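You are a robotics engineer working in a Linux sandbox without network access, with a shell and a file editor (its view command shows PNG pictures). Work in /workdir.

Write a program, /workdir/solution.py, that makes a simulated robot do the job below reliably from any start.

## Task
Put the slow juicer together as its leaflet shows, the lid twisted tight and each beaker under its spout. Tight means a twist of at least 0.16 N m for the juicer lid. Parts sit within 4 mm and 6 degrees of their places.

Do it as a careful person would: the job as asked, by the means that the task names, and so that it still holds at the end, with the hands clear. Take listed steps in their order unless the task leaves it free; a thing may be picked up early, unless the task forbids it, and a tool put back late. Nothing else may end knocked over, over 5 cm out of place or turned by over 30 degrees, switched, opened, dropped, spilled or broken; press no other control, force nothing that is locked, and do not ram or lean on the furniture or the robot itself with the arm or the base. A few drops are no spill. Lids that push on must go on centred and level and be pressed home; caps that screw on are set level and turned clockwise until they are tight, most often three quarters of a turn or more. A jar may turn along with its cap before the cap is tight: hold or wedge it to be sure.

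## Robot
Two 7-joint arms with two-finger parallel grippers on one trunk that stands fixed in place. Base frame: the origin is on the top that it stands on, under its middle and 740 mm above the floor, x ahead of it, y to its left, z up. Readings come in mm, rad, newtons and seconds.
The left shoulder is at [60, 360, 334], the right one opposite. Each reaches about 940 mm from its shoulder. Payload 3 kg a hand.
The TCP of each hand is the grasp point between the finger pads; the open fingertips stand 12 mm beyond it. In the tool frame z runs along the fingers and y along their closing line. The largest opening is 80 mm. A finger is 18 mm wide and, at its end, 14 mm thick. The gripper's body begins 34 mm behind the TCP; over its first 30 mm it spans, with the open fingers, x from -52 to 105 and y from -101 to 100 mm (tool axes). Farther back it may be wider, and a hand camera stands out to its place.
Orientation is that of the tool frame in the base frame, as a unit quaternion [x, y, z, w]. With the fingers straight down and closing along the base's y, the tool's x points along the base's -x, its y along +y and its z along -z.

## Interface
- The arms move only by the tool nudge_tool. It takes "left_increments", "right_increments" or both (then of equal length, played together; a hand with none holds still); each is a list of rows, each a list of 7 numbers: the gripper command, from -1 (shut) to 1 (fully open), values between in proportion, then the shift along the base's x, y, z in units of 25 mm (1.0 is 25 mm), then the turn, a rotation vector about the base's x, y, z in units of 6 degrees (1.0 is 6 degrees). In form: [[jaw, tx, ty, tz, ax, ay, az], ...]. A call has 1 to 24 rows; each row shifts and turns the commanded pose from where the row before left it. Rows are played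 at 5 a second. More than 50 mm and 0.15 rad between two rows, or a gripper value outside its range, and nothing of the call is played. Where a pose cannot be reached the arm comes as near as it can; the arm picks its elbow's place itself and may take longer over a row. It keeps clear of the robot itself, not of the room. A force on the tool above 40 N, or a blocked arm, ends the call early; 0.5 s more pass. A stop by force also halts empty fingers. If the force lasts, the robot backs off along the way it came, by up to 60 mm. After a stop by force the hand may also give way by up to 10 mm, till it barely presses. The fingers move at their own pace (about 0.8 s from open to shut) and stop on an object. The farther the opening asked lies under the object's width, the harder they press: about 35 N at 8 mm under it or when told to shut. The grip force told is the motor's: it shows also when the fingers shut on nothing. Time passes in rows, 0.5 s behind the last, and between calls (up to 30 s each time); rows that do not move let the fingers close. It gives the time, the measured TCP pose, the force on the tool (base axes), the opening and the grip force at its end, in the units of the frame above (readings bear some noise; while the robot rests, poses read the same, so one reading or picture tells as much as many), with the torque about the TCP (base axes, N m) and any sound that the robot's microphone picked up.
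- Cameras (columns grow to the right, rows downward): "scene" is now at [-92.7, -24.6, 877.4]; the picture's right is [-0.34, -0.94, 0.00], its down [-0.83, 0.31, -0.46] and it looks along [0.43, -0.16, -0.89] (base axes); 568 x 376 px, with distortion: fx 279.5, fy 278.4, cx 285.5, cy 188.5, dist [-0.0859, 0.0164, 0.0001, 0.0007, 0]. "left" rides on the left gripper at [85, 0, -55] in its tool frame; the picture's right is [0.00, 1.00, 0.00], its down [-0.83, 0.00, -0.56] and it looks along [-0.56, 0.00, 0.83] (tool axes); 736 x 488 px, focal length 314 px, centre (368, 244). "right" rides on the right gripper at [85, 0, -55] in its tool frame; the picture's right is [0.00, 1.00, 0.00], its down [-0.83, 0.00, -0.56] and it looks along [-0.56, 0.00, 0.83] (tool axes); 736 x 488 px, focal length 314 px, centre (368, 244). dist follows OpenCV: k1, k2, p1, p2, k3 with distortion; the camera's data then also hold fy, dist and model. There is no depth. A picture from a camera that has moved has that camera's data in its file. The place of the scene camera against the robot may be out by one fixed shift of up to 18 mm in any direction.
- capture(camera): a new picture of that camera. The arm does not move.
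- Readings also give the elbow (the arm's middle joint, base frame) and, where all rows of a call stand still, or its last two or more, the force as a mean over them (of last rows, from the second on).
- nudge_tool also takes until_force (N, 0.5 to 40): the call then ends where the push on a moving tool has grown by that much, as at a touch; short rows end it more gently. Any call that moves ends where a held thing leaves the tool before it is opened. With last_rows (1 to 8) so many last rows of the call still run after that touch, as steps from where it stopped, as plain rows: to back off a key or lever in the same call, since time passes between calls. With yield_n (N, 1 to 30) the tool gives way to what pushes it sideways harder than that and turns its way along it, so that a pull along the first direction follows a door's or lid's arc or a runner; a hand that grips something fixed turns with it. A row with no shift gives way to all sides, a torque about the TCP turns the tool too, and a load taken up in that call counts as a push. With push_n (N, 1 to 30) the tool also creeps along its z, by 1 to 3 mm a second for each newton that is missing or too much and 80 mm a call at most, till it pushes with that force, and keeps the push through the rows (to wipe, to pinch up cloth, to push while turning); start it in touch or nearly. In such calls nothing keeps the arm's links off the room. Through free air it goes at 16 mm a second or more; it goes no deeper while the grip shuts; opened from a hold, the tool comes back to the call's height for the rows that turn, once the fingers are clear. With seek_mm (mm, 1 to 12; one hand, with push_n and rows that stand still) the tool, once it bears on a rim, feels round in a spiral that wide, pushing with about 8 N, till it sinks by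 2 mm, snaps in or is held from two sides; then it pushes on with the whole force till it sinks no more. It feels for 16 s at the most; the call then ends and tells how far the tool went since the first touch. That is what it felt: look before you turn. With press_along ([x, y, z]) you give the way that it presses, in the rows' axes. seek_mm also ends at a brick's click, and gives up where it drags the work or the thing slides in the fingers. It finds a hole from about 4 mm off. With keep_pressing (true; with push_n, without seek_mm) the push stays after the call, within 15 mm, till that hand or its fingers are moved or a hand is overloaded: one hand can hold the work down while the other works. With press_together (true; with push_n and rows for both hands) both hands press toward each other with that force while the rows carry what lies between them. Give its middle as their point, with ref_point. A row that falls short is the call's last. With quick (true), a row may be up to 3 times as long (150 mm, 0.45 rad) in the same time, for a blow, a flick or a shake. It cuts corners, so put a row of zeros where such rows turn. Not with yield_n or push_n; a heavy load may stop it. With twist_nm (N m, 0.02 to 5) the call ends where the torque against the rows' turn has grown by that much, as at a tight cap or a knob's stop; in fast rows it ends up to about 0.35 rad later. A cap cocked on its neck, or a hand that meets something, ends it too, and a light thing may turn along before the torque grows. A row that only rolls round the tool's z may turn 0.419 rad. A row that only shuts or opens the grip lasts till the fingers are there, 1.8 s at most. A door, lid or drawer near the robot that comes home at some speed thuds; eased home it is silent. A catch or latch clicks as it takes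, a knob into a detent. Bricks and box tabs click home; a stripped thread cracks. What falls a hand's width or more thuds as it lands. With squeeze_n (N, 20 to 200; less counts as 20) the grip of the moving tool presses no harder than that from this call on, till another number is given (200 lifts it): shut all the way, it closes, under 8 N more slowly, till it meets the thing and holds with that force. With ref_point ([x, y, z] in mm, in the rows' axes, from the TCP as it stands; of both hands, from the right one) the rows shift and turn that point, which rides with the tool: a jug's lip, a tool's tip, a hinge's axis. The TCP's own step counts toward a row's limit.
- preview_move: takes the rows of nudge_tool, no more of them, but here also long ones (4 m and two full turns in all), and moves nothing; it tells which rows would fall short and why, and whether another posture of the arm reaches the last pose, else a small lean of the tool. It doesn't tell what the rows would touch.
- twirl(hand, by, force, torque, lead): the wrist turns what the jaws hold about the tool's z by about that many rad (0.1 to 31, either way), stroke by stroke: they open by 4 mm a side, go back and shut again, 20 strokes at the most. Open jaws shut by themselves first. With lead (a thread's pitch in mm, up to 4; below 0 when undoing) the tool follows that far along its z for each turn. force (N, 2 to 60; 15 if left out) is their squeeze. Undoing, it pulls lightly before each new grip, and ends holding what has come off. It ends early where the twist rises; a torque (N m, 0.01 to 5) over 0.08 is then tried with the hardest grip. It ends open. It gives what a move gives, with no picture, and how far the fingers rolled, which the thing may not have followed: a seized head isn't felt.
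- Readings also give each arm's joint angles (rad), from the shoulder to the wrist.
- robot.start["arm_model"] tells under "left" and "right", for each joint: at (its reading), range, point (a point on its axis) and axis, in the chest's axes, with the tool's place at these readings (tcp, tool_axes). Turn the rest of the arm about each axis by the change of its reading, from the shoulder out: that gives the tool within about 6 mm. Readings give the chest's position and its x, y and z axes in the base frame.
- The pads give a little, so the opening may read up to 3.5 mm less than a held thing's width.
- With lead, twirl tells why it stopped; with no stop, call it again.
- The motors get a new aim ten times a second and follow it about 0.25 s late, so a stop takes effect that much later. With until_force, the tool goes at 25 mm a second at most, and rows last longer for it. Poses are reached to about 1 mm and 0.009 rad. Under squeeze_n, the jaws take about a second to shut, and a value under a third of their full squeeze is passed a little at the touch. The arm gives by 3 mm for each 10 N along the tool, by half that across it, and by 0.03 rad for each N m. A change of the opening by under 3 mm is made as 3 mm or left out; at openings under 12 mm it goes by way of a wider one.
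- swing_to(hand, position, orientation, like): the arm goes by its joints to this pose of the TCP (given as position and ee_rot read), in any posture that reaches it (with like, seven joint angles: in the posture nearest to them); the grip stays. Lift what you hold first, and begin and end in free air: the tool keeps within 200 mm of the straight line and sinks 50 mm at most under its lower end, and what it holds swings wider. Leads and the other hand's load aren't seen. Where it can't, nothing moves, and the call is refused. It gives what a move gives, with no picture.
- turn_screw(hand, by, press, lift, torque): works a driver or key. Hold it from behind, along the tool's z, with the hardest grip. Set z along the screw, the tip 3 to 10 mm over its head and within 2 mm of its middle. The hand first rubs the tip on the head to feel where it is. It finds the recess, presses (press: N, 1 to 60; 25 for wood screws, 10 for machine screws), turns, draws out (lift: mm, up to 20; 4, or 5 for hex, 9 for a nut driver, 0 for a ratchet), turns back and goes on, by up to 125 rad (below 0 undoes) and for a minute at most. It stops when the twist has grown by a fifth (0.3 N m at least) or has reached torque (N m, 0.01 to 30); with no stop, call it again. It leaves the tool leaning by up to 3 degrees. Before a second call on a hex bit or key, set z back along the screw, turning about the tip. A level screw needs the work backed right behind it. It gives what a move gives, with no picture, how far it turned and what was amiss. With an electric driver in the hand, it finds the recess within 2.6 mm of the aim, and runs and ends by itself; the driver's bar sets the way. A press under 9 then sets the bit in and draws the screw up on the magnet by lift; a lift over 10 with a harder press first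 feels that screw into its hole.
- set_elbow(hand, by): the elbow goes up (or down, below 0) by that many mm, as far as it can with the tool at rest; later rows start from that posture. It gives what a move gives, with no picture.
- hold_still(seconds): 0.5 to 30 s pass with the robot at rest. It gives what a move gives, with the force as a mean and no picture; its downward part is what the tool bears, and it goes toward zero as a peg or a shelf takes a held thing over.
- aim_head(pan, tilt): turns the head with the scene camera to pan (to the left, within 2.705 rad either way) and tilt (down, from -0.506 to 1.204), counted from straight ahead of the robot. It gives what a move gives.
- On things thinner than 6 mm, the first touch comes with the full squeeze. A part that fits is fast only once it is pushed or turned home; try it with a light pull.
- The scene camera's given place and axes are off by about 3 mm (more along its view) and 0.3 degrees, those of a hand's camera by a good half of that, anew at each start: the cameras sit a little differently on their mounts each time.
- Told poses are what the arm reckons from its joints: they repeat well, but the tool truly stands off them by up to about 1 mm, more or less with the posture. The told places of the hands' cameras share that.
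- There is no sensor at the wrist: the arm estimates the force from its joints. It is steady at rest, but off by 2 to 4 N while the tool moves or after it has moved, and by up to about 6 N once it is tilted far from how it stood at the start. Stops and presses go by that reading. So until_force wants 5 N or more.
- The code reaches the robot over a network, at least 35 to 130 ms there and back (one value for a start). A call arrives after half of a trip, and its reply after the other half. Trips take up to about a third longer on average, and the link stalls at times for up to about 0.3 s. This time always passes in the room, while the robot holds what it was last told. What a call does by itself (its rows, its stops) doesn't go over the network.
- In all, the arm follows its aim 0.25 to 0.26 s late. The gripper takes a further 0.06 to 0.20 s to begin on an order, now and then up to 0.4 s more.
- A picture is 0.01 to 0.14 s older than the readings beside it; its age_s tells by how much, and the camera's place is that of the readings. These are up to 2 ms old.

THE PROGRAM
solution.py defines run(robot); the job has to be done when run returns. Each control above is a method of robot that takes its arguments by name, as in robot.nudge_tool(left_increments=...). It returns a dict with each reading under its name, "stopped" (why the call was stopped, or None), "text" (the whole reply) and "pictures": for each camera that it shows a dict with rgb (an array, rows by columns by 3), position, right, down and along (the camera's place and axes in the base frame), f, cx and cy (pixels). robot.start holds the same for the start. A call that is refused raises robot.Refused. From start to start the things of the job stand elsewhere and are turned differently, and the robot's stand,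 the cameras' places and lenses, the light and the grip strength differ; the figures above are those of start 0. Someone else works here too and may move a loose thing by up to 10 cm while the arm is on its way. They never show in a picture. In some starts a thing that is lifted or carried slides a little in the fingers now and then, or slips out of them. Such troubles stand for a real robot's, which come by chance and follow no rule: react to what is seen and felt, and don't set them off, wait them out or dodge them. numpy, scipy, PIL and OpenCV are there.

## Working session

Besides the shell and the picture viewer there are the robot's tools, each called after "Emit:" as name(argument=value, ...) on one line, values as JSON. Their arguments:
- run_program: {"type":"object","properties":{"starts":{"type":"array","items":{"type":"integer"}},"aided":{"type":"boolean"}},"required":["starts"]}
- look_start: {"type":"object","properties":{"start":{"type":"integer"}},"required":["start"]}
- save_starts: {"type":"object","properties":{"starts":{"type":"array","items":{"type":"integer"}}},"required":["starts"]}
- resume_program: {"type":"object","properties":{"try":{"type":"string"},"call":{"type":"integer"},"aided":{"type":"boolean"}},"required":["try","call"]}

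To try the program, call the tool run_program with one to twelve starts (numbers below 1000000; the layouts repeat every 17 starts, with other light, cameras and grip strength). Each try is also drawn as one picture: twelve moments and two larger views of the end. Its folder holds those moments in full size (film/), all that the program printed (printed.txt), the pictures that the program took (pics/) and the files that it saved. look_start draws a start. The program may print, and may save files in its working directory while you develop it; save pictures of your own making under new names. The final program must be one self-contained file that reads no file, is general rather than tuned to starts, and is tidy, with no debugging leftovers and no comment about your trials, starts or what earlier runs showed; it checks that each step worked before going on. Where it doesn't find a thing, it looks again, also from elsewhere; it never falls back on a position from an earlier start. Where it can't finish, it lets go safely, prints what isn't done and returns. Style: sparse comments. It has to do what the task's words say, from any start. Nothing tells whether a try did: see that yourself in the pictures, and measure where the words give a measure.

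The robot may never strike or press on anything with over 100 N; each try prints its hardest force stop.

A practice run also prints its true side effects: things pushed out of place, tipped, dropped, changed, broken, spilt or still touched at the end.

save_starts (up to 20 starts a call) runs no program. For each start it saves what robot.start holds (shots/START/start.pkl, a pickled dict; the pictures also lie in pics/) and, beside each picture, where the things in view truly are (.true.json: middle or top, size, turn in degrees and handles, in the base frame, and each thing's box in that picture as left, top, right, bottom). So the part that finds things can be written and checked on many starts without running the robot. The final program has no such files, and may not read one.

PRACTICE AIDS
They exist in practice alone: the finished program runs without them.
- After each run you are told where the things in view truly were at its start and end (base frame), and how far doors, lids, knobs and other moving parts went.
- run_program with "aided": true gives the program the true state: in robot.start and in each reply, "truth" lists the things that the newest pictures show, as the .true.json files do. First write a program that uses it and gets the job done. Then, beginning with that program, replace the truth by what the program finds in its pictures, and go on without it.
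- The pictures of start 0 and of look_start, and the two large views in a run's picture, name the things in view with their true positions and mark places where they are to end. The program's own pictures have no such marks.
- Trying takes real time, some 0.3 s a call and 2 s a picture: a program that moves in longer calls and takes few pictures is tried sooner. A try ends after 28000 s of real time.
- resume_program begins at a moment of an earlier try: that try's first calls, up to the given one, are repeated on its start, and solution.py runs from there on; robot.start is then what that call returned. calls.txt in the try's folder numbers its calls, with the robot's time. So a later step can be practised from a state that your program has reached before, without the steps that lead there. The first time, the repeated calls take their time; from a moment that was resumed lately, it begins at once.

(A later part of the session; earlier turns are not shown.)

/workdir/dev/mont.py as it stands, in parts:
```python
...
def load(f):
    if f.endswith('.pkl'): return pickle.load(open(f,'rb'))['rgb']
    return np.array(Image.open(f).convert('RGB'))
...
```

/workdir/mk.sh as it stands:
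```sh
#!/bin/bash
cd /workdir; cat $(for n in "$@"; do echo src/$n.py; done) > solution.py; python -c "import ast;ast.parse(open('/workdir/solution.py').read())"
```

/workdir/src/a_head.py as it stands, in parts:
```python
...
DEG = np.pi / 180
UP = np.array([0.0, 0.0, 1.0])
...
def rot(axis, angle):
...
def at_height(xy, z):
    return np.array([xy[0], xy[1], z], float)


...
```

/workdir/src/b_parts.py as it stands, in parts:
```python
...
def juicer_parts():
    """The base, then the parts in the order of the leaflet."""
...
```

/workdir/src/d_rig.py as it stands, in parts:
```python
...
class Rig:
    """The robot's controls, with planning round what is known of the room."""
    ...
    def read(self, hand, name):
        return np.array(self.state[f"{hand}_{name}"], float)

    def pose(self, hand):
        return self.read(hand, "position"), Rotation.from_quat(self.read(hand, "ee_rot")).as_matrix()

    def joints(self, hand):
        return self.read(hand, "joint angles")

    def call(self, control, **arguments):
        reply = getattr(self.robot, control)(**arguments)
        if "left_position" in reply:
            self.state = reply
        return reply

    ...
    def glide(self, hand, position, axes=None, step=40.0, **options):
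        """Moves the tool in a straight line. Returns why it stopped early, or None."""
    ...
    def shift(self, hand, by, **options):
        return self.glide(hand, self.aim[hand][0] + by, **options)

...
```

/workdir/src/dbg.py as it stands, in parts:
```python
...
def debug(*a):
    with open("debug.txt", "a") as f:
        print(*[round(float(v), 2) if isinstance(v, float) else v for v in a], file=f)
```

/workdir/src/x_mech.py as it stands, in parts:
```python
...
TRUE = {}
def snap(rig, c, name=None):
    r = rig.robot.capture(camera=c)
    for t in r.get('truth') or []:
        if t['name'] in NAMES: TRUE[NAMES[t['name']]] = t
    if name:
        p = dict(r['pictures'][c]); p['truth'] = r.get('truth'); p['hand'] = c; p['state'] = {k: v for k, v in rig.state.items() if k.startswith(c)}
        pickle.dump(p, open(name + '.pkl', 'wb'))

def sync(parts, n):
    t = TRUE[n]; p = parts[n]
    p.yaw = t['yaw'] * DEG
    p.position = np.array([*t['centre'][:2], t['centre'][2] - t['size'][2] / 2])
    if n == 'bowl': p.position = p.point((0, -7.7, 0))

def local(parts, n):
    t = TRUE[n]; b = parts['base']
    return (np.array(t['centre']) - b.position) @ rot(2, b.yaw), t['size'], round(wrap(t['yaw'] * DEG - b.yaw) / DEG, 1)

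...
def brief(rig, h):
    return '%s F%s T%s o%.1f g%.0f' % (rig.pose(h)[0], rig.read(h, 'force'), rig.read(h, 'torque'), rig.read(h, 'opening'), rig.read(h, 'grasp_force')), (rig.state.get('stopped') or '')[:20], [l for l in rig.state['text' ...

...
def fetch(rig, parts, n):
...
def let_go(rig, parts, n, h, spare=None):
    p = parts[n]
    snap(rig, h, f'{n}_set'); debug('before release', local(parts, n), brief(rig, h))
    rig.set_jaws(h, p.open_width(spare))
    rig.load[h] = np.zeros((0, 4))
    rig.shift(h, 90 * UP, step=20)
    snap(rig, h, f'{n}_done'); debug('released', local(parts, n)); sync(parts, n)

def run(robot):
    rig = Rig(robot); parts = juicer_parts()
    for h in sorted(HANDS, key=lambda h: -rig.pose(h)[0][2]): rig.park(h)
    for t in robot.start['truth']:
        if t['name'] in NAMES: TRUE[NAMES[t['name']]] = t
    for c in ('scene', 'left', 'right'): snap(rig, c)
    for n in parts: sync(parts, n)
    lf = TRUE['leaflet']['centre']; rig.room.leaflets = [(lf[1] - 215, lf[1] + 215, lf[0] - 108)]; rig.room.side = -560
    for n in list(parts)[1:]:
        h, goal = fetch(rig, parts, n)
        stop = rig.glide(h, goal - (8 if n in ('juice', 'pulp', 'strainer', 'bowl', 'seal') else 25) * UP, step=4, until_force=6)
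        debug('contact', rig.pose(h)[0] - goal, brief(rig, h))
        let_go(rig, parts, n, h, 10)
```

```bash
cd /workdir && sed -n '/PLAN seal/,$p' runs/018_start9/debug.txt | cut -c1-230 | sed 's/array//g; s/  */ /g'
```

```text
PLAN seal right 285.0 0.0 0 1.21 150.0 0.59
down ('[191.1 65.1 15.3] F[0.9 1.1 1.8] T[-0.12 0. -0.1 ] o68.9 g0', '', [])
grip ('[191.1 65.1 15.5] F[1. 1.1 2.3] T[-0.11 0. -0.1 ] o46.3 g1', '', [])
held ('[190.7 64.9 114.4] F[1.7 1.2 0.1] T[-0.2 -0.03 -0.18] o46.3 g1', '', []) [191.0, 65.0, 104.0] [50.0, 50.0, 9.0] 130.0 was [191. 65. 0.5] 130.0
over (([ -1., 0., 197.]), [50.0, 50.0, 9.0], 85.0) [-0.3 0.9 -0.9]
contact [ 0.3 -0.1 0.3] ('[372.6 14. 119.2] F[1.9 0.5 0.7] T[-0.05 0.11 -0.12] o49.1 g12', 'stopped in row 17 (r', [])
before release (([ 0., 0., 109.]), [50.0, 50.0, 9.0], 84.0) ('[372.6 14. 119.2] F[1.9 0.5 0.7] T[-0.05 0.11 -0.12] o49.1 g12', 'stopped in row 17 (r', [])
released (([ 0., 0., 109.]), [50.0, 50.0, 9.0], 84.0)
PLAN cage right 225.0 0.0 0 1.29 395.0 0.5
down ('[285.1 364.1 57.9] F[0.4 2.2 1.5] T[-0.11 -0.17 0.05] o48.1 g0', '', [])
grip ('[285. 364.1 57.9] F[0.4 2.1 1.6] T[-0.13 -0.19 0.03] o70.5 g0', '', [])
held ('[285.2 363.3 157.9] F[ 0.6 -0.5 0. ] T[ 0.11 -0.12 -0.06] o70.5 g0', '', []) [285.0, 363.0, 129.0] [105.0, 105.0, 58.0] -80.0 was [285. 364. 0.] -80.0
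over (([ 0., 0., 223.]), [105.0, 105.0, 58.0], -180.0) [-0.4 0.2 0.3]
contact [-0.1 0.4 1. ] ('[372.3 15.2 162.2] F[0.5 0.8 2. ] T[-0.19 -0.21 -0.12] o70.7 g0', 'stopped in row 17 (r', [])
before release (([ -1., 0., 133.]), [105.0, 105.0, 58.0], -180.0) ('[372.3 15.2 162.2] F[0.5 0.8 2. ] T[-0.19 -0.21 -0.12] o70.7 g0', 'stopped in row 17 (r', [])
released (([ 1., 3., 133.]), [105.0, 105.0, 58.0], -178.0)
PLAN sieve left 180.0 0.0 0 0.82 195.0 0.41
down ('[175.4 -59.9 68.7] F[-0.7 0.4 3.4] T[-0.04 -0.02 0.05] o29.4 g0', '', [])
grip ('[175.4 -59.9 68.7] F[-0.7 0.5 2.9] T[-0.05 -0.03 0.06] o53.6 g0', '', [])
held ('[174.9 -59.6 169. ] F[-0.3 -3.1 -0.2] T[0.32 0.09 0.12] o53.6 g0', '', []) [174.0, -60.0, 135.0] [91.0, 91.0, 70.0] -168.0 was [175. -60. 0.] -168.0
over (([ 0., 0., 229.]), [91.0, 91.0, 70.0], -63.0) [0.1 0. 0.9]
contact [ 0.5 -0.2 0.9] ('[372.4 14.8 172.5] F[-0.2 -2.6 2.5] T[0.19 0.08 0.08] o53.3 g0', 'stopped in row 17 (l', [])
before release (([ 0., 0., 139.]), [91.0, 91.0, 70.0], -63.0) ('[372.4 14.8 172.5] F[-0.2 -2.6 2.5] T[0.19 0.08 0.08] o53.3 g0', 'stopped in row 17 (l', [])
released (([ -1., -1., 139.]), [91.0, 91.0, 70.0], -62.0)
PLAN auger left 225.0 -15.0 0 2.09 315.0 1.48
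down ('[ 182.3 -276.2 73.1] F[-0.6 -2.2 2.5] T[ 0.1 -0.19 0.04] o51.5 g0', '', [])
grip ('[ 182.7 -276. 73.3] F[-0.8 -2.8 3.2] T[ 0.21 -0.16 -0.04] o23.4 g26', '', [])
held ('[ 182.4 -276.1 173.5] F[-1.4 -2.1 1.6] T[ 0.23 -0.12 -0.07] o23.4 g26', '', []) [183.0, -276.0, 137.0] [55.0, 54.0, 74.0] 20.0 was [ 183. -276. 0.] 20.0
over (([ 0., 0., 238.]), [55.0, 54.0, 74.0], -160.0) [-0.1 0.3 -0.5]
contact [ 0.5 0. 15.4] ('[372.6 14.7 200.9] F[-1.3 -1.2 2. ] T[ 0.18 -0.16 0.28] o23.4 g26', 'stopped in row 14 (l', [])
before release (([ 0., 0., 165.]), [55.0, 54.0, 74.0], -160.0) ('[372.6 14.7 200.9] F[-1.3 -1.2 2. ] T[ 0.18 -0.16 0.28] o23.4 g26', 'stopped in row 14 (l', [])
released (([ 0., 0., 165.]), [55.0, 54.0, 74.0], -160.0)
PLAN lid left 60.0 0.0 0 0.97 315.0 0.38
down ('[600.1 -23. 76.9] F[ 1. -2.3 1. ] T[ 0.32 0.06 -0.04] o70.5 g0', '', [])
grip ('[600.1 -23.1 77. ] F[ 1.2 -2.3 1.3] T[0.29 0.03 0. ] o42.6 g25', '', [])
held ('[600.1 -23.1 176.8] F[-1.3 -1.2 0.4] T[ 0.01 -0.18 0.09] o42.6 g26', '', []) [600.0, -24.0, 146.0] [124.0, 124.0, 92.0] 73.0 was [600. -23. 0.] 73.0
over (([ 0., 0., 272.]), [124.0, 124.0, 92.0], 58.0) [-0.1 0.6 0. ]
contact [ 0.5 -0.5 7.4] ('[372.6 13.9 220.4] F[-1.4 -0.4 1.8] T[-0.12 -0.22 0.07] o42.6 g26', 'stopped in row 15 (l', [])
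before release (([ 1., -0., 190.]), [124.0, 124.0, 92.0], 58.0) ('[372.6 13.9 220.4] F[-1.4 -0.4 1.8] T[-0.12 -0.22 0.07] o42.6 g26', 'stopped in row 15 (l', [])
released (([ 1., -0., 190.]), [124.0, 124.0, 92.0], 58.0)
PLAN hopper left 240.0 0.0 0 1.17 240.0 0.38
down ('[ 276.9 -259.3 20.7] F[-0.1 -3.5 1.8] T[0.3 0.07 0.06] o0.0 g18', '', [])
grip ('[ 277. -259.2 21. ] F[-0.3 -3.7 1.6] T[0.32 0.05 0.05] o8.6 g0', '', [])
held ('[ 276.9 -259.3 121. ] F[-1.2 -1.5 2.7] T[ 0.12 -0.04 -0.03] o8.8 g0', '', []) [277.0, -259.0, 118.0] [84.0, 84.0, 36.0] 1.0 was [ 277. -259. 0.] 2.0
over (([ 0., 0., 319.]), [84.0, 84.0, 36.0], 91.0) [-0.3 0.4 0.5]
contact [ 0.6 -0.4 16.5] ('[372.9 14.2 248. ] F[-1. -2.1 2. ] T[ 0.23 -0.15 -0.07] o8.8 g0', 'stopped in row 13 (l', [])
before release (([ 1., 1., 245.]), [84.0, 84.0, 36.0], 91.0) ('[372.9 14.2 248. ] F[-1. -2.1 2. ] T[ 0.23 -0.15 -0.07] o8.8 g0', 'stopped in row 13 (l', [])
released (([ 1., 1., 238.]), [84.0, 84.0, 36.0], 92.0)
PLAN pusher left 255.0 -15.0 0 2.34 330.0 1.45
down ('[ 334. -416.1 77.3] F[-0.7 -2.2 2.8] T[ 0.3 -0.2 0.26] o57.2 g0', '', [])
grip ('[ 333.7 -416.1 78. ] F[ 0.2 -2.1 2.3] T[ 0.29 -0.05 0.21] o29.1 g26', '', [])
held ('[ 333.9 -416. 177.5] F[-2.1 -1.6 1.6] T[ 0.1 -0.19 -0.05] o29.1 g26', '', []) [334.0, -416.0, 141.0] [46.0, 46.0, 82.0] 32.0 was [ 334. -416. 0.] 32.0
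over (([ 0., 0., 314.]), [46.0, 46.0, 82.0], -163.0) [-0.5 0.1 -0.3]
contact [ 1.1 -0.2 18.1] ('[373.6 14.7 279.4] F[-0.1 -3.3 1.6] T[ 0.24 -0.08 0.18] o29.1 g26', 'stopped in row 13 (l', [])
before release (([ 0., 1., 243.]), [46.0, 46.0, 82.0], -163.0) ('[373.6 14.7 279.4] F[-0.1 -3.3 1.6] T[ 0.24 -0.08 0.18] o29.1 g26', 'stopped in row 13 (l', [])
released (([ 0., 0., 243.]), [46.0, 46.0, 82.0], -163.0)
```

View /workdir/runs/018_start9/film.png

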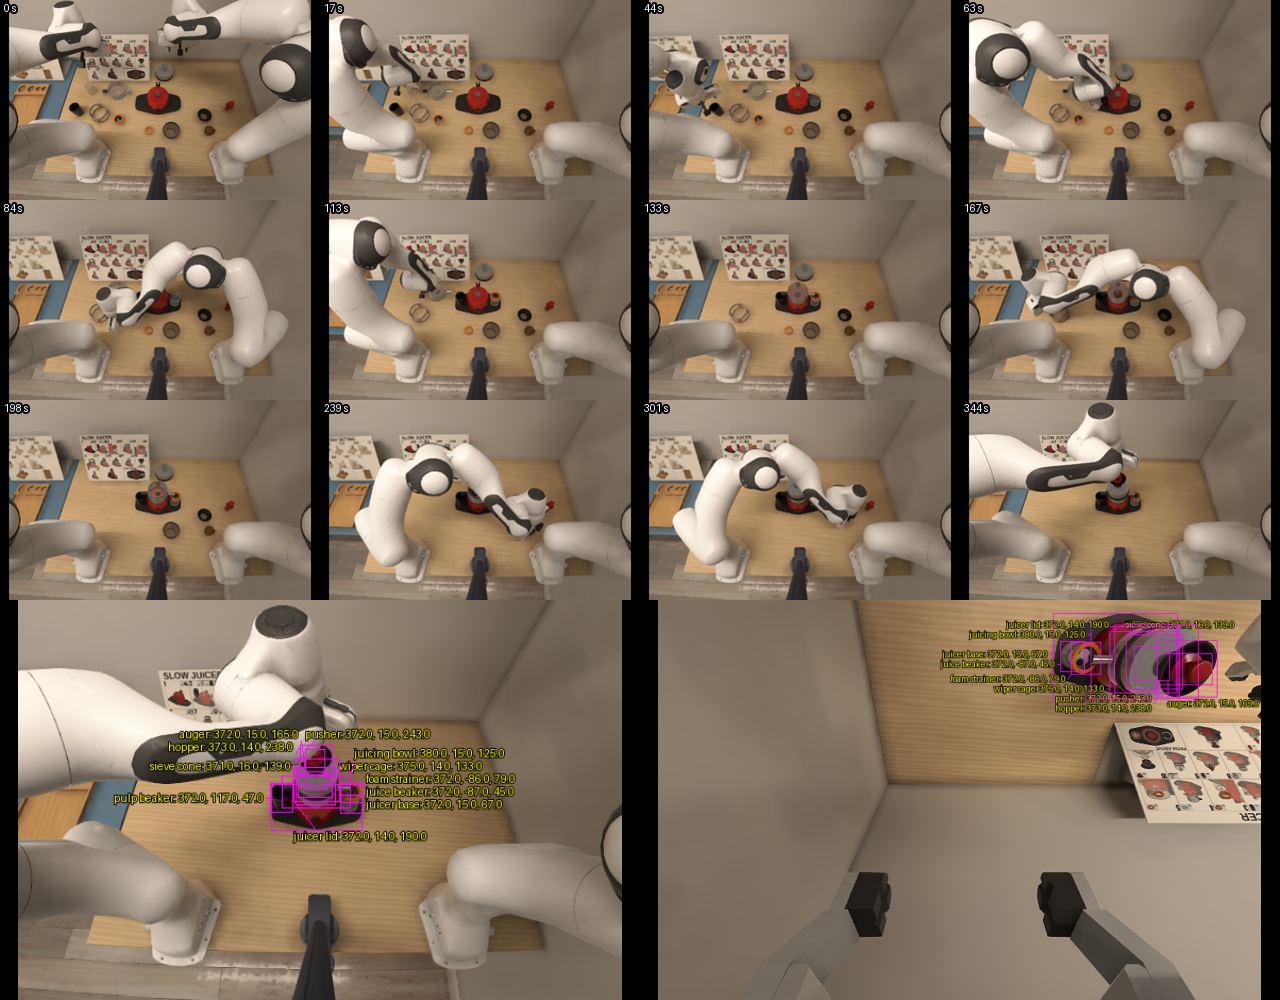

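```bash
cd /workdir && sed -n '150,200p' runs/018_start9/calls.txt | tr '\n' ';'; ls runs/018_start9/pics | head -100 | tr '\n' ' '
```

```text
150 224.6 s capture;151 225.6 s nudge_tool;152 227.2 s nudge_tool;153 227.4 s capture;154 231.8 s nudge_tool;155 234.3 s swing_to;156 234.4 s capture;157 235.3 s nudge_tool;158 235.4 s capture;159 238.5 s nudge_tool;160 238.7 s capture;161 240.5 s nudge_tool;162 242.7 s nudge_tool;163 242.8 s capture;164 245.1 s swing_to;165 247.1 s swing_to;166 248.1 s nudge_tool;167 248.2 s capture;168 249.1 s nudge_tool;169 252.4 s nudge_tool;170 252.6 s capture;171 253.7 s nudge_tool;172 255.3 s nudge_tool;173 255.4 s capture;174 259.9 s nudge_tool;175 263.2 s swing_to;176 263.4 s capture;177 264.2 s nudge_tool;178 264.4 s capture;179 267.4 s nudge_tool;180 267.6 s capture;181 269.4 s nudge_tool;182 270.8 s nudge_tool;183 271.0 s capture;184 273.4 s swing_to;185 275.1 s swing_to;186 276.0 s nudge_tool;187 276.1 s capture;188 276.9 s nudge_tool;189 280.6 s nudge_tool;190 280.8 s capture;191 281.8 s nudge_tool;192 283.5 s nudge_tool;193 283.7 s capture;194 288.1 s nudge_tool;195 290.6 s swing_to;196 290.7 s capture;197 291.7 s nudge_tool;198 291.9 s capture;199 294.9 s nudge_tool;200 295.0 s capture;000_left.json 000_left.png 000_right.json 000_right.png 000_scene.json 000_scene.png 003_scene.json 003_scene.png 004_left.json 004_left.png 005_right.json 005_right.png 009_left.json 009_left.png 011_left.json 011_left.png 013_left.json 013_left.png 017_left.json 017_left.png 022_left.json 022_left.png 026_left.json 026_left.png 029_left.json 029_left.png 035_left.json 035_left.png 037_left.json 037_left.png 039_left.json 039_left.png 043_left.json 043_left.png 051_left.json 051_left.png 055_left.json 055_left.png 058_left.json 058_left.png 065_right.json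 065_right.png 067_right.json 067_right.png 069_right.json 069_right.png 073_right.json 073_right.png 078_right.json 078_right.png 082_right.json 082_right.png 085_right.json 085_right.png 090_left.json 090_left.png 092_left.json 092_left.png 095_left.json 095_left.png 098_left.json 098_left.png 102_left.json 102_left.png 105_left.json 105_left.png 109_left.json 109_left.png 117_right.json 117_right.png 119_right.json 119_right.png 121_right.json 121_right.png 124_right.json 124_right.png 129_right.json 129_right.png 133_right.json 133_right.png 136_right.json 136_right.png 139_right.json 139_right.png 142_right.json 142_right.png 144_right.json 144_right.png 148_right.json 148_right.png 151_right.json 151_right.png 155_right.json 155_right.png 158_right.json 158_right.png 164_left.json 164_left.png 166_left.json 166_left.png 
```

```bash
cd /workdir && python - <<'EOF'
s=open('src/x_mech.py').read()
i=s.index('def run(robot)')
open('src/x_lib.py','w').write(s[:i]+'''
def resume(robot):
    rig = Rig(robot); parts = juicer_parts()
    for t in pickle.load(open('/workdir/shots/9/start.pkl','rb'))['truth'] if False else []: pass
    for c in ('scene', 'left', 'right'): snap(rig, c)
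    for n in parts:
        if n in TRUE: sync(parts, n)
    rig.room.leaflets = [(70, 500, 528)]; rig.room.side = -560
    return rig, parts
''')
EOF
cat > src/x_t.py <<'EOF'

def run(robot):
    rig, parts = resume(robot); h='left'; rig.jaw[h]=0
    debug(brief(rig,h), local(parts,'auger'))
    for k in range(16):
        p,a = rig.aim[h]
        rig.glide(h, p, rot(2,-5*DEG)@a, push_n=6, press_along=[0,0,-1])
        snap(rig,h); debug(k, brief(rig,h), local(parts,'auger'), TRUE['base']['yaw'])
        if rig.pose(h)[0][2] < 192: break
    debug(rig.state['text'])
    rig.glide(h, rig.aim[h][0], push_n=15, press_along=[0,0,-1])
    snap(rig,h); debug(k, brief(rig,h), local(parts,'auger'), TRUE['base']['yaw'])
    for k in range(4):
        p,a = rig.aim[h]
        rig.glide(h, p, rot(2,-5*DEG)@a, push_n=6, press_along=[0,0,-1])
        snap(rig,h); debug(k, brief(rig,h), local(parts,'auger'), TRUE['base']['yaw'])
    let_go(rig, parts, 'auger', h)
    h, goal = fetch(rig, parts, 'lid')
    rig.glide(h, goal - 25 * UP, step=4, until_force=6)
    snap(rig,h); debug('contact', brief(rig, h), local(parts,'lid'))
EOF
./mk.sh a_head dbg b_parts c_kin d_rig e_plan x_lib x_t
```

```text
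(no output)
```

Emit:
resume_program(try="018_start9", call=169, aided=true)

```text
start 9: the program crashed; ended at 276 s after 49 calls; force stops 0; side effects: none; picture: runs/019_start9/film.png
truly, at the start (base frame, mm): juicer base middle [372.0, 15.0, 67.0], turned -90.0 degrees; juice beaker middle [453.0, 451.0, 38.0], turned -166.0 degrees; foam strainer middle [252.0, 244.0, 12.0], turned -64.0 degrees; pulp beaker middle [298.0, 500.0, 40.0], turned 53.0 degrees; shaft seal middle [191.0, 65.0, 5.0], turned 130.0 degrees; wiper cage middle [285.0, 364.0, 29.0], turned -80.0 degrees; pusher middle [334.0, -416.0, 41.0], turned 32.0 degrees; sieve cone middle [175.0, -60.0, 35.0], turned -168.0 degrees; auger middle [183.0, -276.0, 37.0], turned 20.0 degrees; juicing bowl middle [457.0, 280.0, 25.0], turned -90.0 degrees; hopper middle [277.0, -259.0, 18.0], turned 2.0 degrees; juicer lid middle [600.0, -23.0, 46.0], turned 73.0 degrees; juicer leaflet middle [636.0, 285.0, 133.0], turned -90.0 degrees
truly, at the end (base frame, mm): juicer base middle [372.0, 15.0, 67.0], turned -90.0 degrees; juice beaker middle [372.0, -87.0, 45.0], turned -61.0 degrees; foam strainer middle [372.0, -86.0, 79.0], turned -64.0 degrees; pulp beaker middle [372.0, 116.0, 47.0], turned -67.0 degrees; shaft seal middle [371.0, 15.0, 109.0], turned -5.0 degrees; wiper cage middle [372.0, 15.0, 133.0], turned 90.0 degrees; pusher middle [334.0, -416.0, 41.0], turned 32.0 degrees; sieve cone middle [370.0, 17.0, 139.0], turned -151.0 degrees; auger middle [372.0, 15.0, 151.0], turned 88.0 degrees; juicing bowl middle [380.0, 15.0, 125.0], turned -90.0 degrees; hopper middle [277.0, -259.0, 18.0], turned 2.0 degrees; juicer lid middle [600.0, -23.0, 46.0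], turned 73.0 degrees; juicer leaflet middle [636.0, 285.0, 133.0], turned -90.0 degrees
Traceback (most recent call last):
  File "solution.py", line 619, in run
    h, goal = fetch(rig, parts, 'lid')
              ~~~~~^^^^^^^^^^^^^^^^^^^
  File "solution.py", line 539, in fetch
    rig.room.posts = {k: v.standing_posts() for k, v in parts.items()}
                         ~~~~~~~~~~~~~~~~^^
  File "solution.py", line 96, in standing_posts
    return [(*self.point((x, y, 0))[:2], r, self.position[2] + top) for x, y, r, top in self.posts]
              ~~~~~~~~~~^^^^^^^^^^^
  File "solution.py", line 93, in point
    return self.position + np.asarray(local, float) @ rot(2, self.yaw).T
           ~~~~~~~~~~~~~~^~~~~~~~~~~~~~~~~~~~~~~~~~~~~~~~~~~~~~~~~~~~~~~
TypeError: unsupported operand type(s) for +: 'NoneType' and 'float'
```

```bash
cd /workdir && cat runs/019_start9/debug.txt | cut -c1-330 | sed 's/array//g; s/  */ /g'; tail -2 runs/019_start9/calls.txt
```

```text
('[372.2 14.6 201.1] F[-2.3 -2.5 3.2] T[ 0.32 -0.06 0.12] o23.4 g26', 'stopped in row 13 (l', []) (([ 0., 0., 165.]), [55.0, 54.0, 74.0], -160.0)
0 ('[372.1 14.6 200.9] F[-2.5 -1.4 1.2] T[0.04 0. 0.22] o23.4 g26', '', []) (([ 0., 0., 164.]), [55.0, 54.0, 74.0], -165.0) -90.0
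1 ('[372.3 14.6 200.3] F[-2.1 -2.1 5. ] T[0.21 0.04 0.35] o23.4 g26', '', []) (([ 0., 0., 164.]), [55.0, 54.0, 74.0], -170.0) -90.0
2 ('[371.9 14.6 199.4] F[-1.3 -2.2 1.5] T[ 0.12 -0.28 0.21] o23.4 g26', '', []) (([ 0., 0., 163.]), [55.0, 54.0, 74.0], -175.0) -90.0
3 ('[372.6 14.9 197.8] F[-0.9 -0.3 0. ] T[-0.04 -0.2 0.17] o23.4 g26', '', []) (([ 0., 0., 162.]), [55.0, 54.0, 74.0], -180.0) -90.0
4 ('[372.3 14.8 196.7] F[-0.9 0.4 0.5] T[-0.01 0.02 0.01] o23.4 g26', '', []) (([ 0., 0., 160.]), [55.0, 54.0, 74.0], 175.0) -90.0
5 ('[372.2 14.7 195.5] F[-2.7 -0.7 1.4] T[ 0.2 -0.02 0.28] o23.4 g26', '', []) (([ 0., 0., 159.]), [55.0, 54.0, 74.0], 170.0) -90.0
6 ('[372. 14.8 195.4] F[-2.9 -0.2 5.6] T[0.09 0.01 0.33] o23.4 g26', '', []) (([ 0., 0., 159.]), [55.0, 54.0, 74.0], 168.0) -90.0
7 ('[372.3 15.1 195.3] F[-2.5 -0.7 5.3] T[0.21 0.01 0.37] o22.9 g26', '', []) (([ 0., 0., 159.]), [55.0, 54.0, 74.0], 168.0) -90.0
8 ('[372.4 15.2 195.3] F[-3.5 -1.1 4. ] T[ 0.03 -0.17 0.49] o22.9 g25', '', []) (([ 1., -0., 159.]), [55.0, 54.0, 74.0], 167.0) -90.0
9 ('[372.4 15.1 195.2] F[-2.7 -2.2 4.6] T[ 0.09 -0.21 0.24] o23.4 g26', '', []) (([ 0., 0., 159.]), [55.0, 54.0, 74.0], 166.0) -90.0
10 ('[372.4 14.9 195.1] F[-2.8 -1.8 6. ] T[ 0.1 -0.08 0.46] o23.4 g26', '', []) (([ 0., 0., 159.]), [55.0, 54.0, 74.0], 166.0) -90.0
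11 ('[372. 15. 195.1] F[-1.1 -3. 1.1] T[0.16 0.13 0.33] o23.7 g26', '', []) (([ 0., 0., 159.]), [55.0, 54.0, 74.0], 166.0) -90.0
12 ('[372.3 15.1 195. ] F[-2.4 -1.1 6.7] T[ 0.07 -0.13 0.43] o23.4 g26', '', []) (([ 0., 0., 159.]), [55.0, 54.0, 74.0], 167.0) -90.0
13 ('[372.4 15.2 194.8] F[-3.5 -1.2 3.4] T[ 0.12 -0.04 0.28] o23.1 g26', '', []) (([ 0., 0., 159.]), [55.0, 54.0, 74.0], 167.0) -90.0
14 ('[372.4 15. 194.9] F[-2.7 -0.3 5.7] T[0.03 0.15 0.37] o22.9 g26', '', []) (([ 0., 0., 158.]), [55.0, 54.0, 74.0], 167.0) -90.0
15 ('[372.3 15. 194.8] F[-3.2 -0.7 4.6] T[-0.04 0.03 0.45] o23.4 g26', '', []) (([ 0., 0., 158.]), [55.0, 54.0, 74.0], 166.0) -90.0
time: 266.7
left_position: [372.3, 15.0, 194.8]
left_ee_rot: [0.878, 0.461, -0.116, 0.06]
left_force: [-3.2, -0.7, 4.6]
left_torque: [-0.04, 0.03, 0.45]
left_opening: 23.4
left_grasp_force: 26.0
left_joint angles: [0.52, -0.031, 0.265, 2.515, 0.443, 0.66, -1.742]
left_elbow: [109.8, 307.2, 652.0]
right_position: [396.9, -360.0, 671.3]
right_ee_rot: [0.0, 1.0, -0.002, 0.0]
right_force: [2.0, -0.5, 1.9]
right_torque: [0.07, -0.05, -0.26]
right_opening: 60.6
right_grasp_force: 0.0
right_joint angles: [0.002, -0.478, 0.0, 1.648, -0.003, 1.972, 0.002]
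right_elbow: [-11.8, -360.1, 653.1]
left joints allow a turn about the tool's z of: [1.745, -3.84]
chest position: [0.1, 0.1, 334.1]
chest axes: [[1.0, 0.0, 0.0], [0.0, 1.0, 0.0], [0.0, 0.0, 1.0]]
head pan, tilt: [0.007, 1.068]
15 ('[372.4 14.9 194.7] F[-4.7 0.2 11.8] T[0.04 0.15 0.41] o23.1 g26', '', []) (([ 0., 0., 158.]), [55.0, 54.0, 74.0], 166.0) -90.0
0 ('[372.2 14.8 194.6] F[-5.4 -1.4 7.2] T[ 0.18 -0.09 0.49] o23.4 g26', '', []) (([ 0., 0., 158.]), [55.0, 54.0, 74.0], 166.0) -90.0
1 ('[372.4 15.1 194.5] F[-2.3 -1.9 4.8] T[ 0.15 -0.16 0.3 ] o23.7 g26', '', []) (([ 0., 0., 158.]), [55.0, 54.0, 74.0], 166.0) -90.0
2 ('[372.4 15.2 194.3] F[-1.3 -1.3 4.7] T[ 0.06 -0.08 0.38] o23.4 g26', '', []) (([ 0., 0., 158.]), [55.0, 54.0, 74.0], 166.0) -90.0
3 ('[372.5 15.3 194.3] F[-3.2 -1.2 4.3] T[ 0.2 -0.2 0.22] o23.4 g26', '', []) (([ 0., 0., 158.]), [55.0, 54.0, 74.0], 167.0) -90.0
before release (([ 0., 0., 158.]), [55.0, 54.0, 74.0], 167.0) ('[372.5 15.3 194.3] F[-3.2 -1.2 4.3] T[ 0.2 -0.2 0.22] o23.4 g26', '', [])
released (([ 0., 0., 151.]), [55.0, 54.0, 74.0], 178.0)
217 275.9 s nudge_tool
218 276.1 s capture
```

```bash
cd /workdir && python - <<'EOF'
s=open('src/x_lib.py').read()
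s=s.replace("for k, v in parts.items()}","for k, v in parts.items() if v.position is not None}")
s=s.replace("    for t in pickle.load(open('/workdir/shots/9/start.pkl','rb'))['truth'] if False else []: pass\n","")
open('src/x_lib.py','w').write(s)
EOF
cat > src/x_t.py <<'EOF'

def run(robot):
    rig, parts = resume(robot); h='left'; rig.jaw[h]=0
    p0,a0 = rig.aim[h]; p0 = at_height(p0, 204)
    rig.glide(h, p0)
    for k in range(0, 14):
        rig.glide(h, p0, rot(2,-3*k*DEG)@a0)
        rig.glide(h, p0-22*UP, step=4, until_force=6)
        snap(rig,h); debug(k, brief(rig,h), local(parts,'auger'))
        rig.glide(h, p0, rot(2,-3*k*DEG)@a0)
    rig.glide(h, p0, rot(2,-20*DEG)@a0)
    rig.glide(h, p0-22*UP, step=4, until_force=6)
    rig.shift(h, 0.5*UP)
    for s in (1,-1,-1):
        p,a = rig.aim[h]
        rig.glide(h, p, rot(2,s*15*DEG)@a)
        snap(rig,h); debug('twist', s, brief(rig,h), local(parts,'auger'), TRUE['base']['yaw'])
    let_go(rig, parts, 'auger', h)
    h, goal = fetch(rig, parts, 'lid')
    rig.glide(h, goal - 25 * UP, step=4, until_force=6)
    snap(rig,h); debug('contact', brief(rig, h), local(parts,'lid'))
EOF
./mk.sh a_head dbg b_parts c_kin d_rig e_plan x_lib x_t
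```

```text
(no output)
```

Emit:
resume_program(try="018_start9", call=169, aided=true)

```text
start 9: the program ran to its end; ended at 339 s after 91 calls; force stops 0; side effects: jc lid is still touched; picture: runs/020_start9/film.png
truly, at the start (base frame, mm): juicer base middle [372.0, 15.0, 67.0], turned -90.0 degrees; juice beaker middle [453.0, 451.0, 38.0], turned -166.0 degrees; foam strainer middle [252.0, 244.0, 12.0], turned -64.0 degrees; pulp beaker middle [298.0, 500.0, 40.0], turned 53.0 degrees; shaft seal middle [191.0, 65.0, 5.0], turned 130.0 degrees; wiper cage middle [285.0, 364.0, 29.0], turned -80.0 degrees; pusher middle [334.0, -416.0, 41.0], turned 32.0 degrees; sieve cone middle [175.0, -60.0, 35.0], turned -168.0 degrees; auger middle [183.0, -276.0, 37.0], turned 20.0 degrees; juicing bowl middle [457.0, 280.0, 25.0], turned -90.0 degrees; hopper middle [277.0, -259.0, 18.0], turned 2.0 degrees; juicer lid middle [600.0, -23.0, 46.0], turned 73.0 degrees; juicer leaflet middle [636.0, 285.0, 133.0], turned -90.0 degrees
truly, at the end (base frame, mm): juicer base middle [372.0, 15.0, 67.0], turned -90.0 degrees; juice beaker middle [372.0, -87.0, 45.0], turned -61.0 degrees; foam strainer middle [372.0, -86.0, 79.0], turned -64.0 degrees; pulp beaker middle [372.0, 116.0, 47.0], turned -67.0 degrees; shaft seal middle [372.0, 14.0, 109.0], turned -4.0 degrees; wiper cage middle [373.0, 15.0, 133.0], turned 91.0 degrees; pusher middle [334.0, -416.0, 41.0], turned 32.0 degrees; sieve cone middle [371.0, 16.0, 139.0], turned -150.0 degrees; auger middle [372.0, 15.0, 151.0], turned 81.0 degrees; juicing bowl middle [380.0, 14.0, 125.0], turned -89.0 degrees; hopper middle [277.0, -259.0, 18.0], turned 2.0 degrees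; juicer lid middle [372.0, 14.0, 190.0], turned -32.0 degrees; juicer leaflet middle [636.0, 285.0, 133.0], turned -90.0 degrees
```

```bash
cd /workdir && cat runs/020_start9/debug.txt | cut -c1-330 | sed 's/array//g; s/  */ /g'; tail -2 runs/020_start9/calls.txt
```

```text
0 ('[372.5 14.2 201. ] F[-1.6 -1. 2. ] T[ 0.2 -0.09 0.14] o23.4 g26', 'stopped in row 3 (le', []) (([ 0., 0., 165.]), [55.0, 54.0, 74.0], -160.0)
1 ('[372.2 14.8 200.9] F[ 0.1 -2.9 1. ] T[0.26 0.04 0.28] o23.4 g26', 'stopped in row 3 (le', []) (([ 0., 0., 165.]), [55.0, 54.0, 74.0], -163.0)
2 ('[372.5 14.4 200.6] F[-1.2 -0.9 1.8] T[ 0.04 -0.26 0.16] o23.4 g26', 'stopped in row 3 (le', []) (([ 0., 0., 164.]), [55.0, 54.0, 74.0], -166.0)
3 ('[372. 14.8 200.3] F[-2. -0.7 1.7] T[-0.15 -0.09 0.28] o23.4 g26', 'stopped in row 3 (le', []) (([ 0., 0., 164.]), [55.0, 54.0, 74.0], -169.0)
4 ('[372.2 14.3 187.4] F[-1. -2.7 3. ] T[0.06 0.08 0.14] o23.4 g27', 'stopped in row 6 (le', []) (([ 0., 0., 151.]), [55.0, 54.0, 74.0], -172.0)
5 ('[372.2 14.6 187.7] F[-1.7 -0.5 2.7] T[ 0.02 -0.15 0.05] o23.4 g27', 'stopped in row 6 (le', []) (([ 0., 0., 151.]), [55.0, 54.0, 74.0], -175.0)
6 ('[372.3 15. 187.3] F[-0.6 -0.8 2.3] T[ 0.05 -0.02 0.1 ] o23.4 g26', 'stopped in row 6 (le', []) (([ 0., 0., 151.]), [55.0, 54.0, 74.0], -177.0)
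7 ('[371.9 14.3 187.4] F[-1.3 -2.5 1.4] T[ 0.16 -0.3 0.24] o23.4 g26', 'stopped in row 6 (le', []) (([ 0., 0., 151.]), [55.0, 54.0, 74.0], -180.0)
8 ('[371.9 15.1 187.6] F[-2.3 -2.4 3.9] T[ 0.19 -0.12 0.16] o23.4 g26', 'stopped in row 6 (le', []) (([ 0., 0., 151.]), [55.0, 54.0, 74.0], 177.0)
9 ('[372.2 14.4 187.5] F[-1.6 0.1 3.9] T[-0.02 -0.1 0.07] o23.4 g26', 'stopped in row 6 (le', []) (([ 0., 0., 151.]), [55.0, 54.0, 74.0], 174.0)
10 ('[372.1 14.4 187.6] F[-0.2 -1.4 2.5] T[0.1 0.1 0.23] o23.4 g26', 'stopped in row 6 (le', []) (([ 0., 0., 151.]), [55.0, 54.0, 74.0], 171.0)
11 ('[372.6 15.1 200.6] F[ 0.1 -1.3 5.2] T[0.32 0.22 0.1 ] o23.4 g26', 'stopped in row 3 (le', []) (([ 0., 0., 164.]), [55.0, 54.0, 74.0], 168.0)
12 ('[372. 14.3 200.9] F[-1.5 -3.1 2.5] T[ 0.23 -0.07 0.12] o23.4 g26', 'stopped in row 3 (le', []) (([ 0., 0., 164.]), [55.0, 54.0, 74.0], 165.0)
13 ('[372.6 14.1 201. ] F[-0.7 -3.5 2.7] T[ 0.3 -0.05 0.09] o23.4 g27', 'stopped in row 3 (le', []) (([ 0., 0., 165.]), [55.0, 54.0, 74.0], 162.0)
twist 1 ('[371.6 15.1 187.9] F[-0.5 -1.7 1.4] T[ 0.17 -0.03 -0.14] o23.4 g27', '', []) (([ 0., 0., 151.]), [55.0, 54.0, 74.0], -167.0) -90.0
twist -1 ('[371.5 15.1 188.1] F[-2.7 -2.8 -0.6] T[ 0.37 -0.2 0.21] o23.4 g26', '', []) (([ 0., 0., 152.]), [55.0, 54.0, 74.0], 178.0) -90.0
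twist -1 ('[371.6 15.4 187.6] F[-1.7 -1. -2.1] T[ 0.16 -0.32 0.33] o23.4 g26', '', []) (([ 0., 0., 151.]), [55.0, 54.0, 74.0], 169.0) -90.0
before release (([ 0., 0., 151.]), [55.0, 54.0, 74.0], 169.0) ('[371.6 15.4 187.6] F[-1.7 -1. -2.1] T[ 0.16 -0.32 0.33] o23.4 g26', '', [])
released (([ 0., 0., 151.]), [55.0, 54.0, 74.0], 171.0)
PLAN lid left 60.0 0.0 0 0.97 315.0 0.38
down ('[600.2 -23. 76.7] F[-0.5 -2.8 1.2] T[ 0.18 -0.17 0.02] o71.2 g0', '', [])
grip ('[600.2 -22.9 76.9] F[-1.1 -3.1 2.6] T[ 0.32 -0.12 0.05] o42.6 g26', '', [])
held ('[600.3 -22.9 176.8] F[ 0.3 -2.5 0.6] T[ 0.24 -0.05 0.1 ] o42.6 g26', '', []) [600.0, -23.0, 146.0] [124.0, 124.0, 92.0] 73.0 was [600. -23. 0.] 73.0
over (([ -1., 0., 272.]), [124.0, 124.0, 92.0], 58.0) [-0.2 1.2 -0.1]
contact ('[372.3 13.3 220.4] F[-1.2 -2.2 3. ] T[ 0.4 -0.1 0. ] o42.6 g26', 'stopped in row 16 (l', []) (([ 1., -0., 190.]), [124.0, 124.0, 92.0], 58.0)
259 339.3 s nudge_tool
260 339.4 s capture
```

```bash
cd /workdir && cat > src/x_t.py <<'EOF'

def run(robot):
    rig, parts = resume(robot); h='left'; rig.jaw[h]=0
    debug(rig.joints(h))
    for k in range(0, 14):
        p,a = rig.aim[h]
        stop = rig.glide(h, p, rot(2,-15*DEG)@a, push_n=5, press_along=[0,0,-1])
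        snap(rig,h); debug(k, brief(rig,h), local(parts,'lid'), TRUE['lid']['foot_top_z'], TRUE['bowl']['yaw'], TRUE['base']['yaw'], [k for k in rig.state if 'sound' in k], round(rig.joints(h)[6],2))
        if abs(TRUE['base']['yaw']+90)>2: break
    debug(rig.state['text'])
EOF
./mk.sh a_head dbg b_parts c_kin d_rig e_plan x_lib x_t
```

```text
(no output)
```

Emit:
resume_program(try="020_start9", call=260, aided=true)

```text
start 9: the program ran to its end; ended at 357 s after 31 calls; force stops 0; side effects: jc lid is still touched; picture: runs/021_start9/film.png
truly, at the start (base frame, mm): juicer base middle [372.0, 15.0, 67.0], turned -90.0 degrees; juice beaker middle [453.0, 451.0, 38.0], turned -166.0 degrees; foam strainer middle [252.0, 244.0, 12.0], turned -64.0 degrees; pulp beaker middle [298.0, 500.0, 40.0], turned 53.0 degrees; shaft seal middle [191.0, 65.0, 5.0], turned 130.0 degrees; wiper cage middle [285.0, 364.0, 29.0], turned -80.0 degrees; pusher middle [334.0, -416.0, 41.0], turned 32.0 degrees; sieve cone middle [175.0, -60.0, 35.0], turned -168.0 degrees; auger middle [183.0, -276.0, 37.0], turned 20.0 degrees; juicing bowl middle [457.0, 280.0, 25.0], turned -90.0 degrees; hopper middle [277.0, -259.0, 18.0], turned 2.0 degrees; juicer lid middle [600.0, -23.0, 46.0], turned 73.0 degrees; juicer leaflet middle [636.0, 285.0, 133.0], turned -90.0 degrees
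truly, at the end (base frame, mm): juicer base middle [372.0, 15.0, 67.0], turned -90.0 degrees; juice beaker middle [372.0, -87.0, 45.0], turned -61.0 degrees; foam strainer middle [372.0, -86.0, 79.0], turned -64.0 degrees; pulp beaker middle [372.0, 116.0, 47.0], turned -67.0 degrees; wiper cage middle [372.0, 16.0, 133.0], turned 89.0 degrees; pusher middle [334.0, -416.0, 41.0], turned 32.0 degrees; sieve cone middle [371.0, 17.0, 139.0], turned -153.0 degrees; auger middle [372.0, 15.0, 151.0], turned 81.0 degrees; juicing bowl middle [380.0, 16.0, 125.0], turned -92.0 degrees; hopper middle [277.0, -259.0, 18.0], turned 2.0 degrees; juicer lid middle [372.0, 16.0, 186.0], turned 145.0 degrees; juicer leaflet middle [636.0, 285.0, 133.0], turned -90.0 degrees
```

```bash
cd /workdir && cat runs/021_start9/debug.txt | cut -c1-330 | sed 's/array//g; s/  */ /g' | grep -v '^right\|^chest'; tail -2 runs/021_start9/calls.txt
```

```text
[ 0.46 -0.08 0.38 2.48 0.04 0.74 0.02]
0 ('[372.2 13.4 220.2] F[-0.4 -1.7 2.1] T[ 0.06 -0.05 0.19] o42.6 g26', '', []) (([ 1., -0., 189.]), [124.0, 124.0, 92.0], 43.0) [143.0, 235.0] -89.0 -90.0 [] -0.24
1 ('[372. 13.6 219.7] F[-0.5 -2.5 2. ] T[0.39 0.01 0.04] o42.6 g26', '', []) (([ 1., -0., 189.]), [124.0, 124.0, 92.0], 28.0) [143.0, 235.0] -90.0 -90.0 [] -0.5
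2 ('[371.9 13.6 219.3] F[-0.1 -1.1 5.6] T[ 0.18 -0.01 0.09] o42.6 g26', '', []) (([ 1., -0., 189.]), [124.0, 124.0, 92.0], 13.0) [143.0, 235.0] -90.0 -90.0 [] -0.77
3 ('[372.8 13.9 219. ] F[ 1.1 -2.5 1.8] T[0.3 0.08 0.06] o42.6 g26', '', []) (([ 0., 1., 188.]), [124.0, 124.0, 92.0], -2.0) [142.0, 234.0] -90.0 -90.0 [] -1.03
4 ('[372.5 13.9 218.7] F[ 0.1 -0.1 6. ] T[-0.1 0.1 -0.02] o42.6 g26', '', []) (([ 1., 1., 188.]), [124.0, 124.0, 92.0], -17.0) [142.0, 234.0] -90.0 -90.0 [] -1.29
5 ('[372.1 14. 218.3] F[-0.8 -2. 2.6] T[ 0.07 -0.14 0.01] o42.6 g26', '', []) (([ 0., 1., 188.]), [124.0, 124.0, 92.0], -32.0) [142.0, 234.0] -90.0 -90.0 [] -1.55
6 ('[372. 14.1 218. ] F[ 0. -1.8 1.5] T[0.22 0.03 0.07] o42.6 g26', '', []) (([ 0., 1., 187.]), [124.0, 124.0, 92.0], -47.0) [141.0, 233.0] -90.0 -90.0 [] -1.81
7 ('[371.8 14.4 217.6] F[-1. -0.8 4.4] T[ 0.1 -0.02 -0.02] o42.6 g26', '', []) (([ 0., 1., 187.]), [124.0, 124.0, 92.0], -62.0) [141.0, 233.0] -90.0 -90.0 [] -2.07
8 ('[372. 14.1 217.2] F[-1.7 -1.3 1.9] T[ 0.24 -0.12 0.11] o42.6 g26', '', []) (([ 1., 1., 187.]), [124.0, 124.0, 92.0], -77.0) [141.0, 233.0] -90.0 -90.0 [] -2.33
9 ('[372. 14.1 217.1] F[-0.5 -2.2 5.2] T[0.27 0.02 0.16] o42.6 g25', '', []) (([ 1., 1., 186.]), [124.0, 124.0, 92.0], -92.0) [140.0, 232.0] -90.0 -90.0 [] -2.59
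10 ('[372. 14.1 216.8] F[0.3 0.1 1.6] T[ 0.37 -0.09 0.3 ] o42.6 g25', '', []) (([ 1., 1., 186.]), [124.0, 124.0, 92.0], -107.0) [140.0, 232.0] -90.0 -90.0 [] -2.85
11 ('[372.3 14.4 216.7] F[-0.8 1. 3.9] T[0.39 0.03 0.22] o42.4 g25', '', []) (([ 1., 1., 186.]), [124.0, 124.0, 92.0], -120.0) [139.0, 232.0] -90.0 -90.0 [] -3.1
12 ('[372.9 14.8 216.9] F[1.1 2.4 4.8] T[ 0.19 -0.23 0.58] o43.7 g26', '', []) (([ -1., 1., 186.]), [124.0, 124.0, 92.0], -124.0) [139.0, 232.0] -91.0 -90.0 [] -3.36
13 ('[372.7 13.8 217. ] F[-1.7 -1.3 4.1] T[ 0.21 -0.03 0.25] o43.2 g26', '', []) (([ -1., 0., 186.]), [124.0, 124.0, 92.0], -125.0) [140.0, 232.0] -92.0 -90.0 [] -3.63
time: 356.6
left_position: [372.7, 13.8, 217.0]
left_ee_rot: [0.796, -0.606, 0.001, 0.001]
left_force: [-1.7, -1.3, 4.1]
left_torque: [0.21, -0.03, 0.25]
left_opening: 43.2
left_grasp_force: 26.1
left_joint angles: [0.606, -0.07, 0.23, 2.48, 0.024, 0.728, -3.627]
left_elbow: [96.9, 312.1, 655.0]
left joints allow a turn about the tool's z of: [0.0, -5.76]
head pan, tilt: [0.007, 1.068]
290 356.6 s nudge_tool
291 356.7 s capture
```

```bash
cd /workdir && cat > src/x_t.py <<'EOF'

def run(robot):
    rig, parts = resume(robot); h='left'; rig.jaw[h]=0
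    debug(TRUE['lid'])
    def turn(d, push=5):
        row=[-1,0,0,0,0,0,-d/6/2]
        kw = dict(push_n=push, press_along=[0,0,-1]) if push else {}
        rig.call('nudge_tool', left_increments=[row]*2+[[-1,0,0,0,0,0,0]]*6, **kw)
        snap(rig,h); debug(d, round(np.arctan2(*rig.pose(h)[1][1::-1,1])/DEG,1), brief(rig,h), TRUE['lid']['yaw'], TRUE['bowl']['yaw'], TRUE['base']['yaw'])
    for k in range(9): turn(16)
    for k in range(18): turn(3)
    debug(rig.state['text'][:400])
    r = rig.call('hold_still', seconds=2); debug(r['text'][:400])
    for k in range(6): turn(-3, 0)
EOF
./mk.sh a_head dbg b_parts c_kin d_rig e_plan x_lib x_t
```

```text
(no output)
```

Emit:
resume_program(try="020_start9", call=260, aided=true)

```text
start 9: the program ran to its end; ended at 422 s after 70 calls; force stops 0; side effects: jc lid is still touched; picture: runs/022_start9/film.png
truly, at the start (base frame, mm): juicer base middle [372.0, 15.0, 67.0], turned -90.0 degrees; juice beaker middle [453.0, 451.0, 38.0], turned -166.0 degrees; foam strainer middle [252.0, 244.0, 12.0], turned -64.0 degrees; pulp beaker middle [298.0, 500.0, 40.0], turned 53.0 degrees; shaft seal middle [191.0, 65.0, 5.0], turned 130.0 degrees; wiper cage middle [285.0, 364.0, 29.0], turned -80.0 degrees; pusher middle [334.0, -416.0, 41.0], turned 32.0 degrees; sieve cone middle [175.0, -60.0, 35.0], turned -168.0 degrees; auger middle [183.0, -276.0, 37.0], turned 20.0 degrees; juicing bowl middle [457.0, 280.0, 25.0], turned -90.0 degrees; hopper middle [277.0, -259.0, 18.0], turned 2.0 degrees; juicer lid middle [600.0, -23.0, 46.0], turned 73.0 degrees; juicer leaflet middle [636.0, 285.0, 133.0], turned -90.0 degrees
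truly, at the end (base frame, mm): juicer base middle [372.0, 15.0, 67.0], turned -90.0 degrees; juice beaker middle [371.0, -87.0, 45.0], turned -61.0 degrees; foam strainer middle [372.0, -87.0, 79.0], turned -64.0 degrees; pulp beaker middle [372.0, 116.0, 47.0], turned -67.0 degrees; wiper cage middle [371.0, 15.0, 133.0], turned 91.0 degrees; pusher middle [334.0, -416.0, 41.0], turned 32.0 degrees; sieve cone middle [370.0, 16.0, 139.0], turned -150.0 degrees; auger middle [372.0, 15.0, 151.0], turned 81.0 degrees; juicing bowl middle [379.0, 15.0, 125.0], turned -89.0 degrees; hopper middle [277.0, -259.0, 18.0], turned 2.0 degrees; juicer lid middle [371.0, 15.0, 186.0], turned 162.0 degrees; juicer leaflet middle [636.0, 285.0, 133.0], turned -90.0 degrees
```

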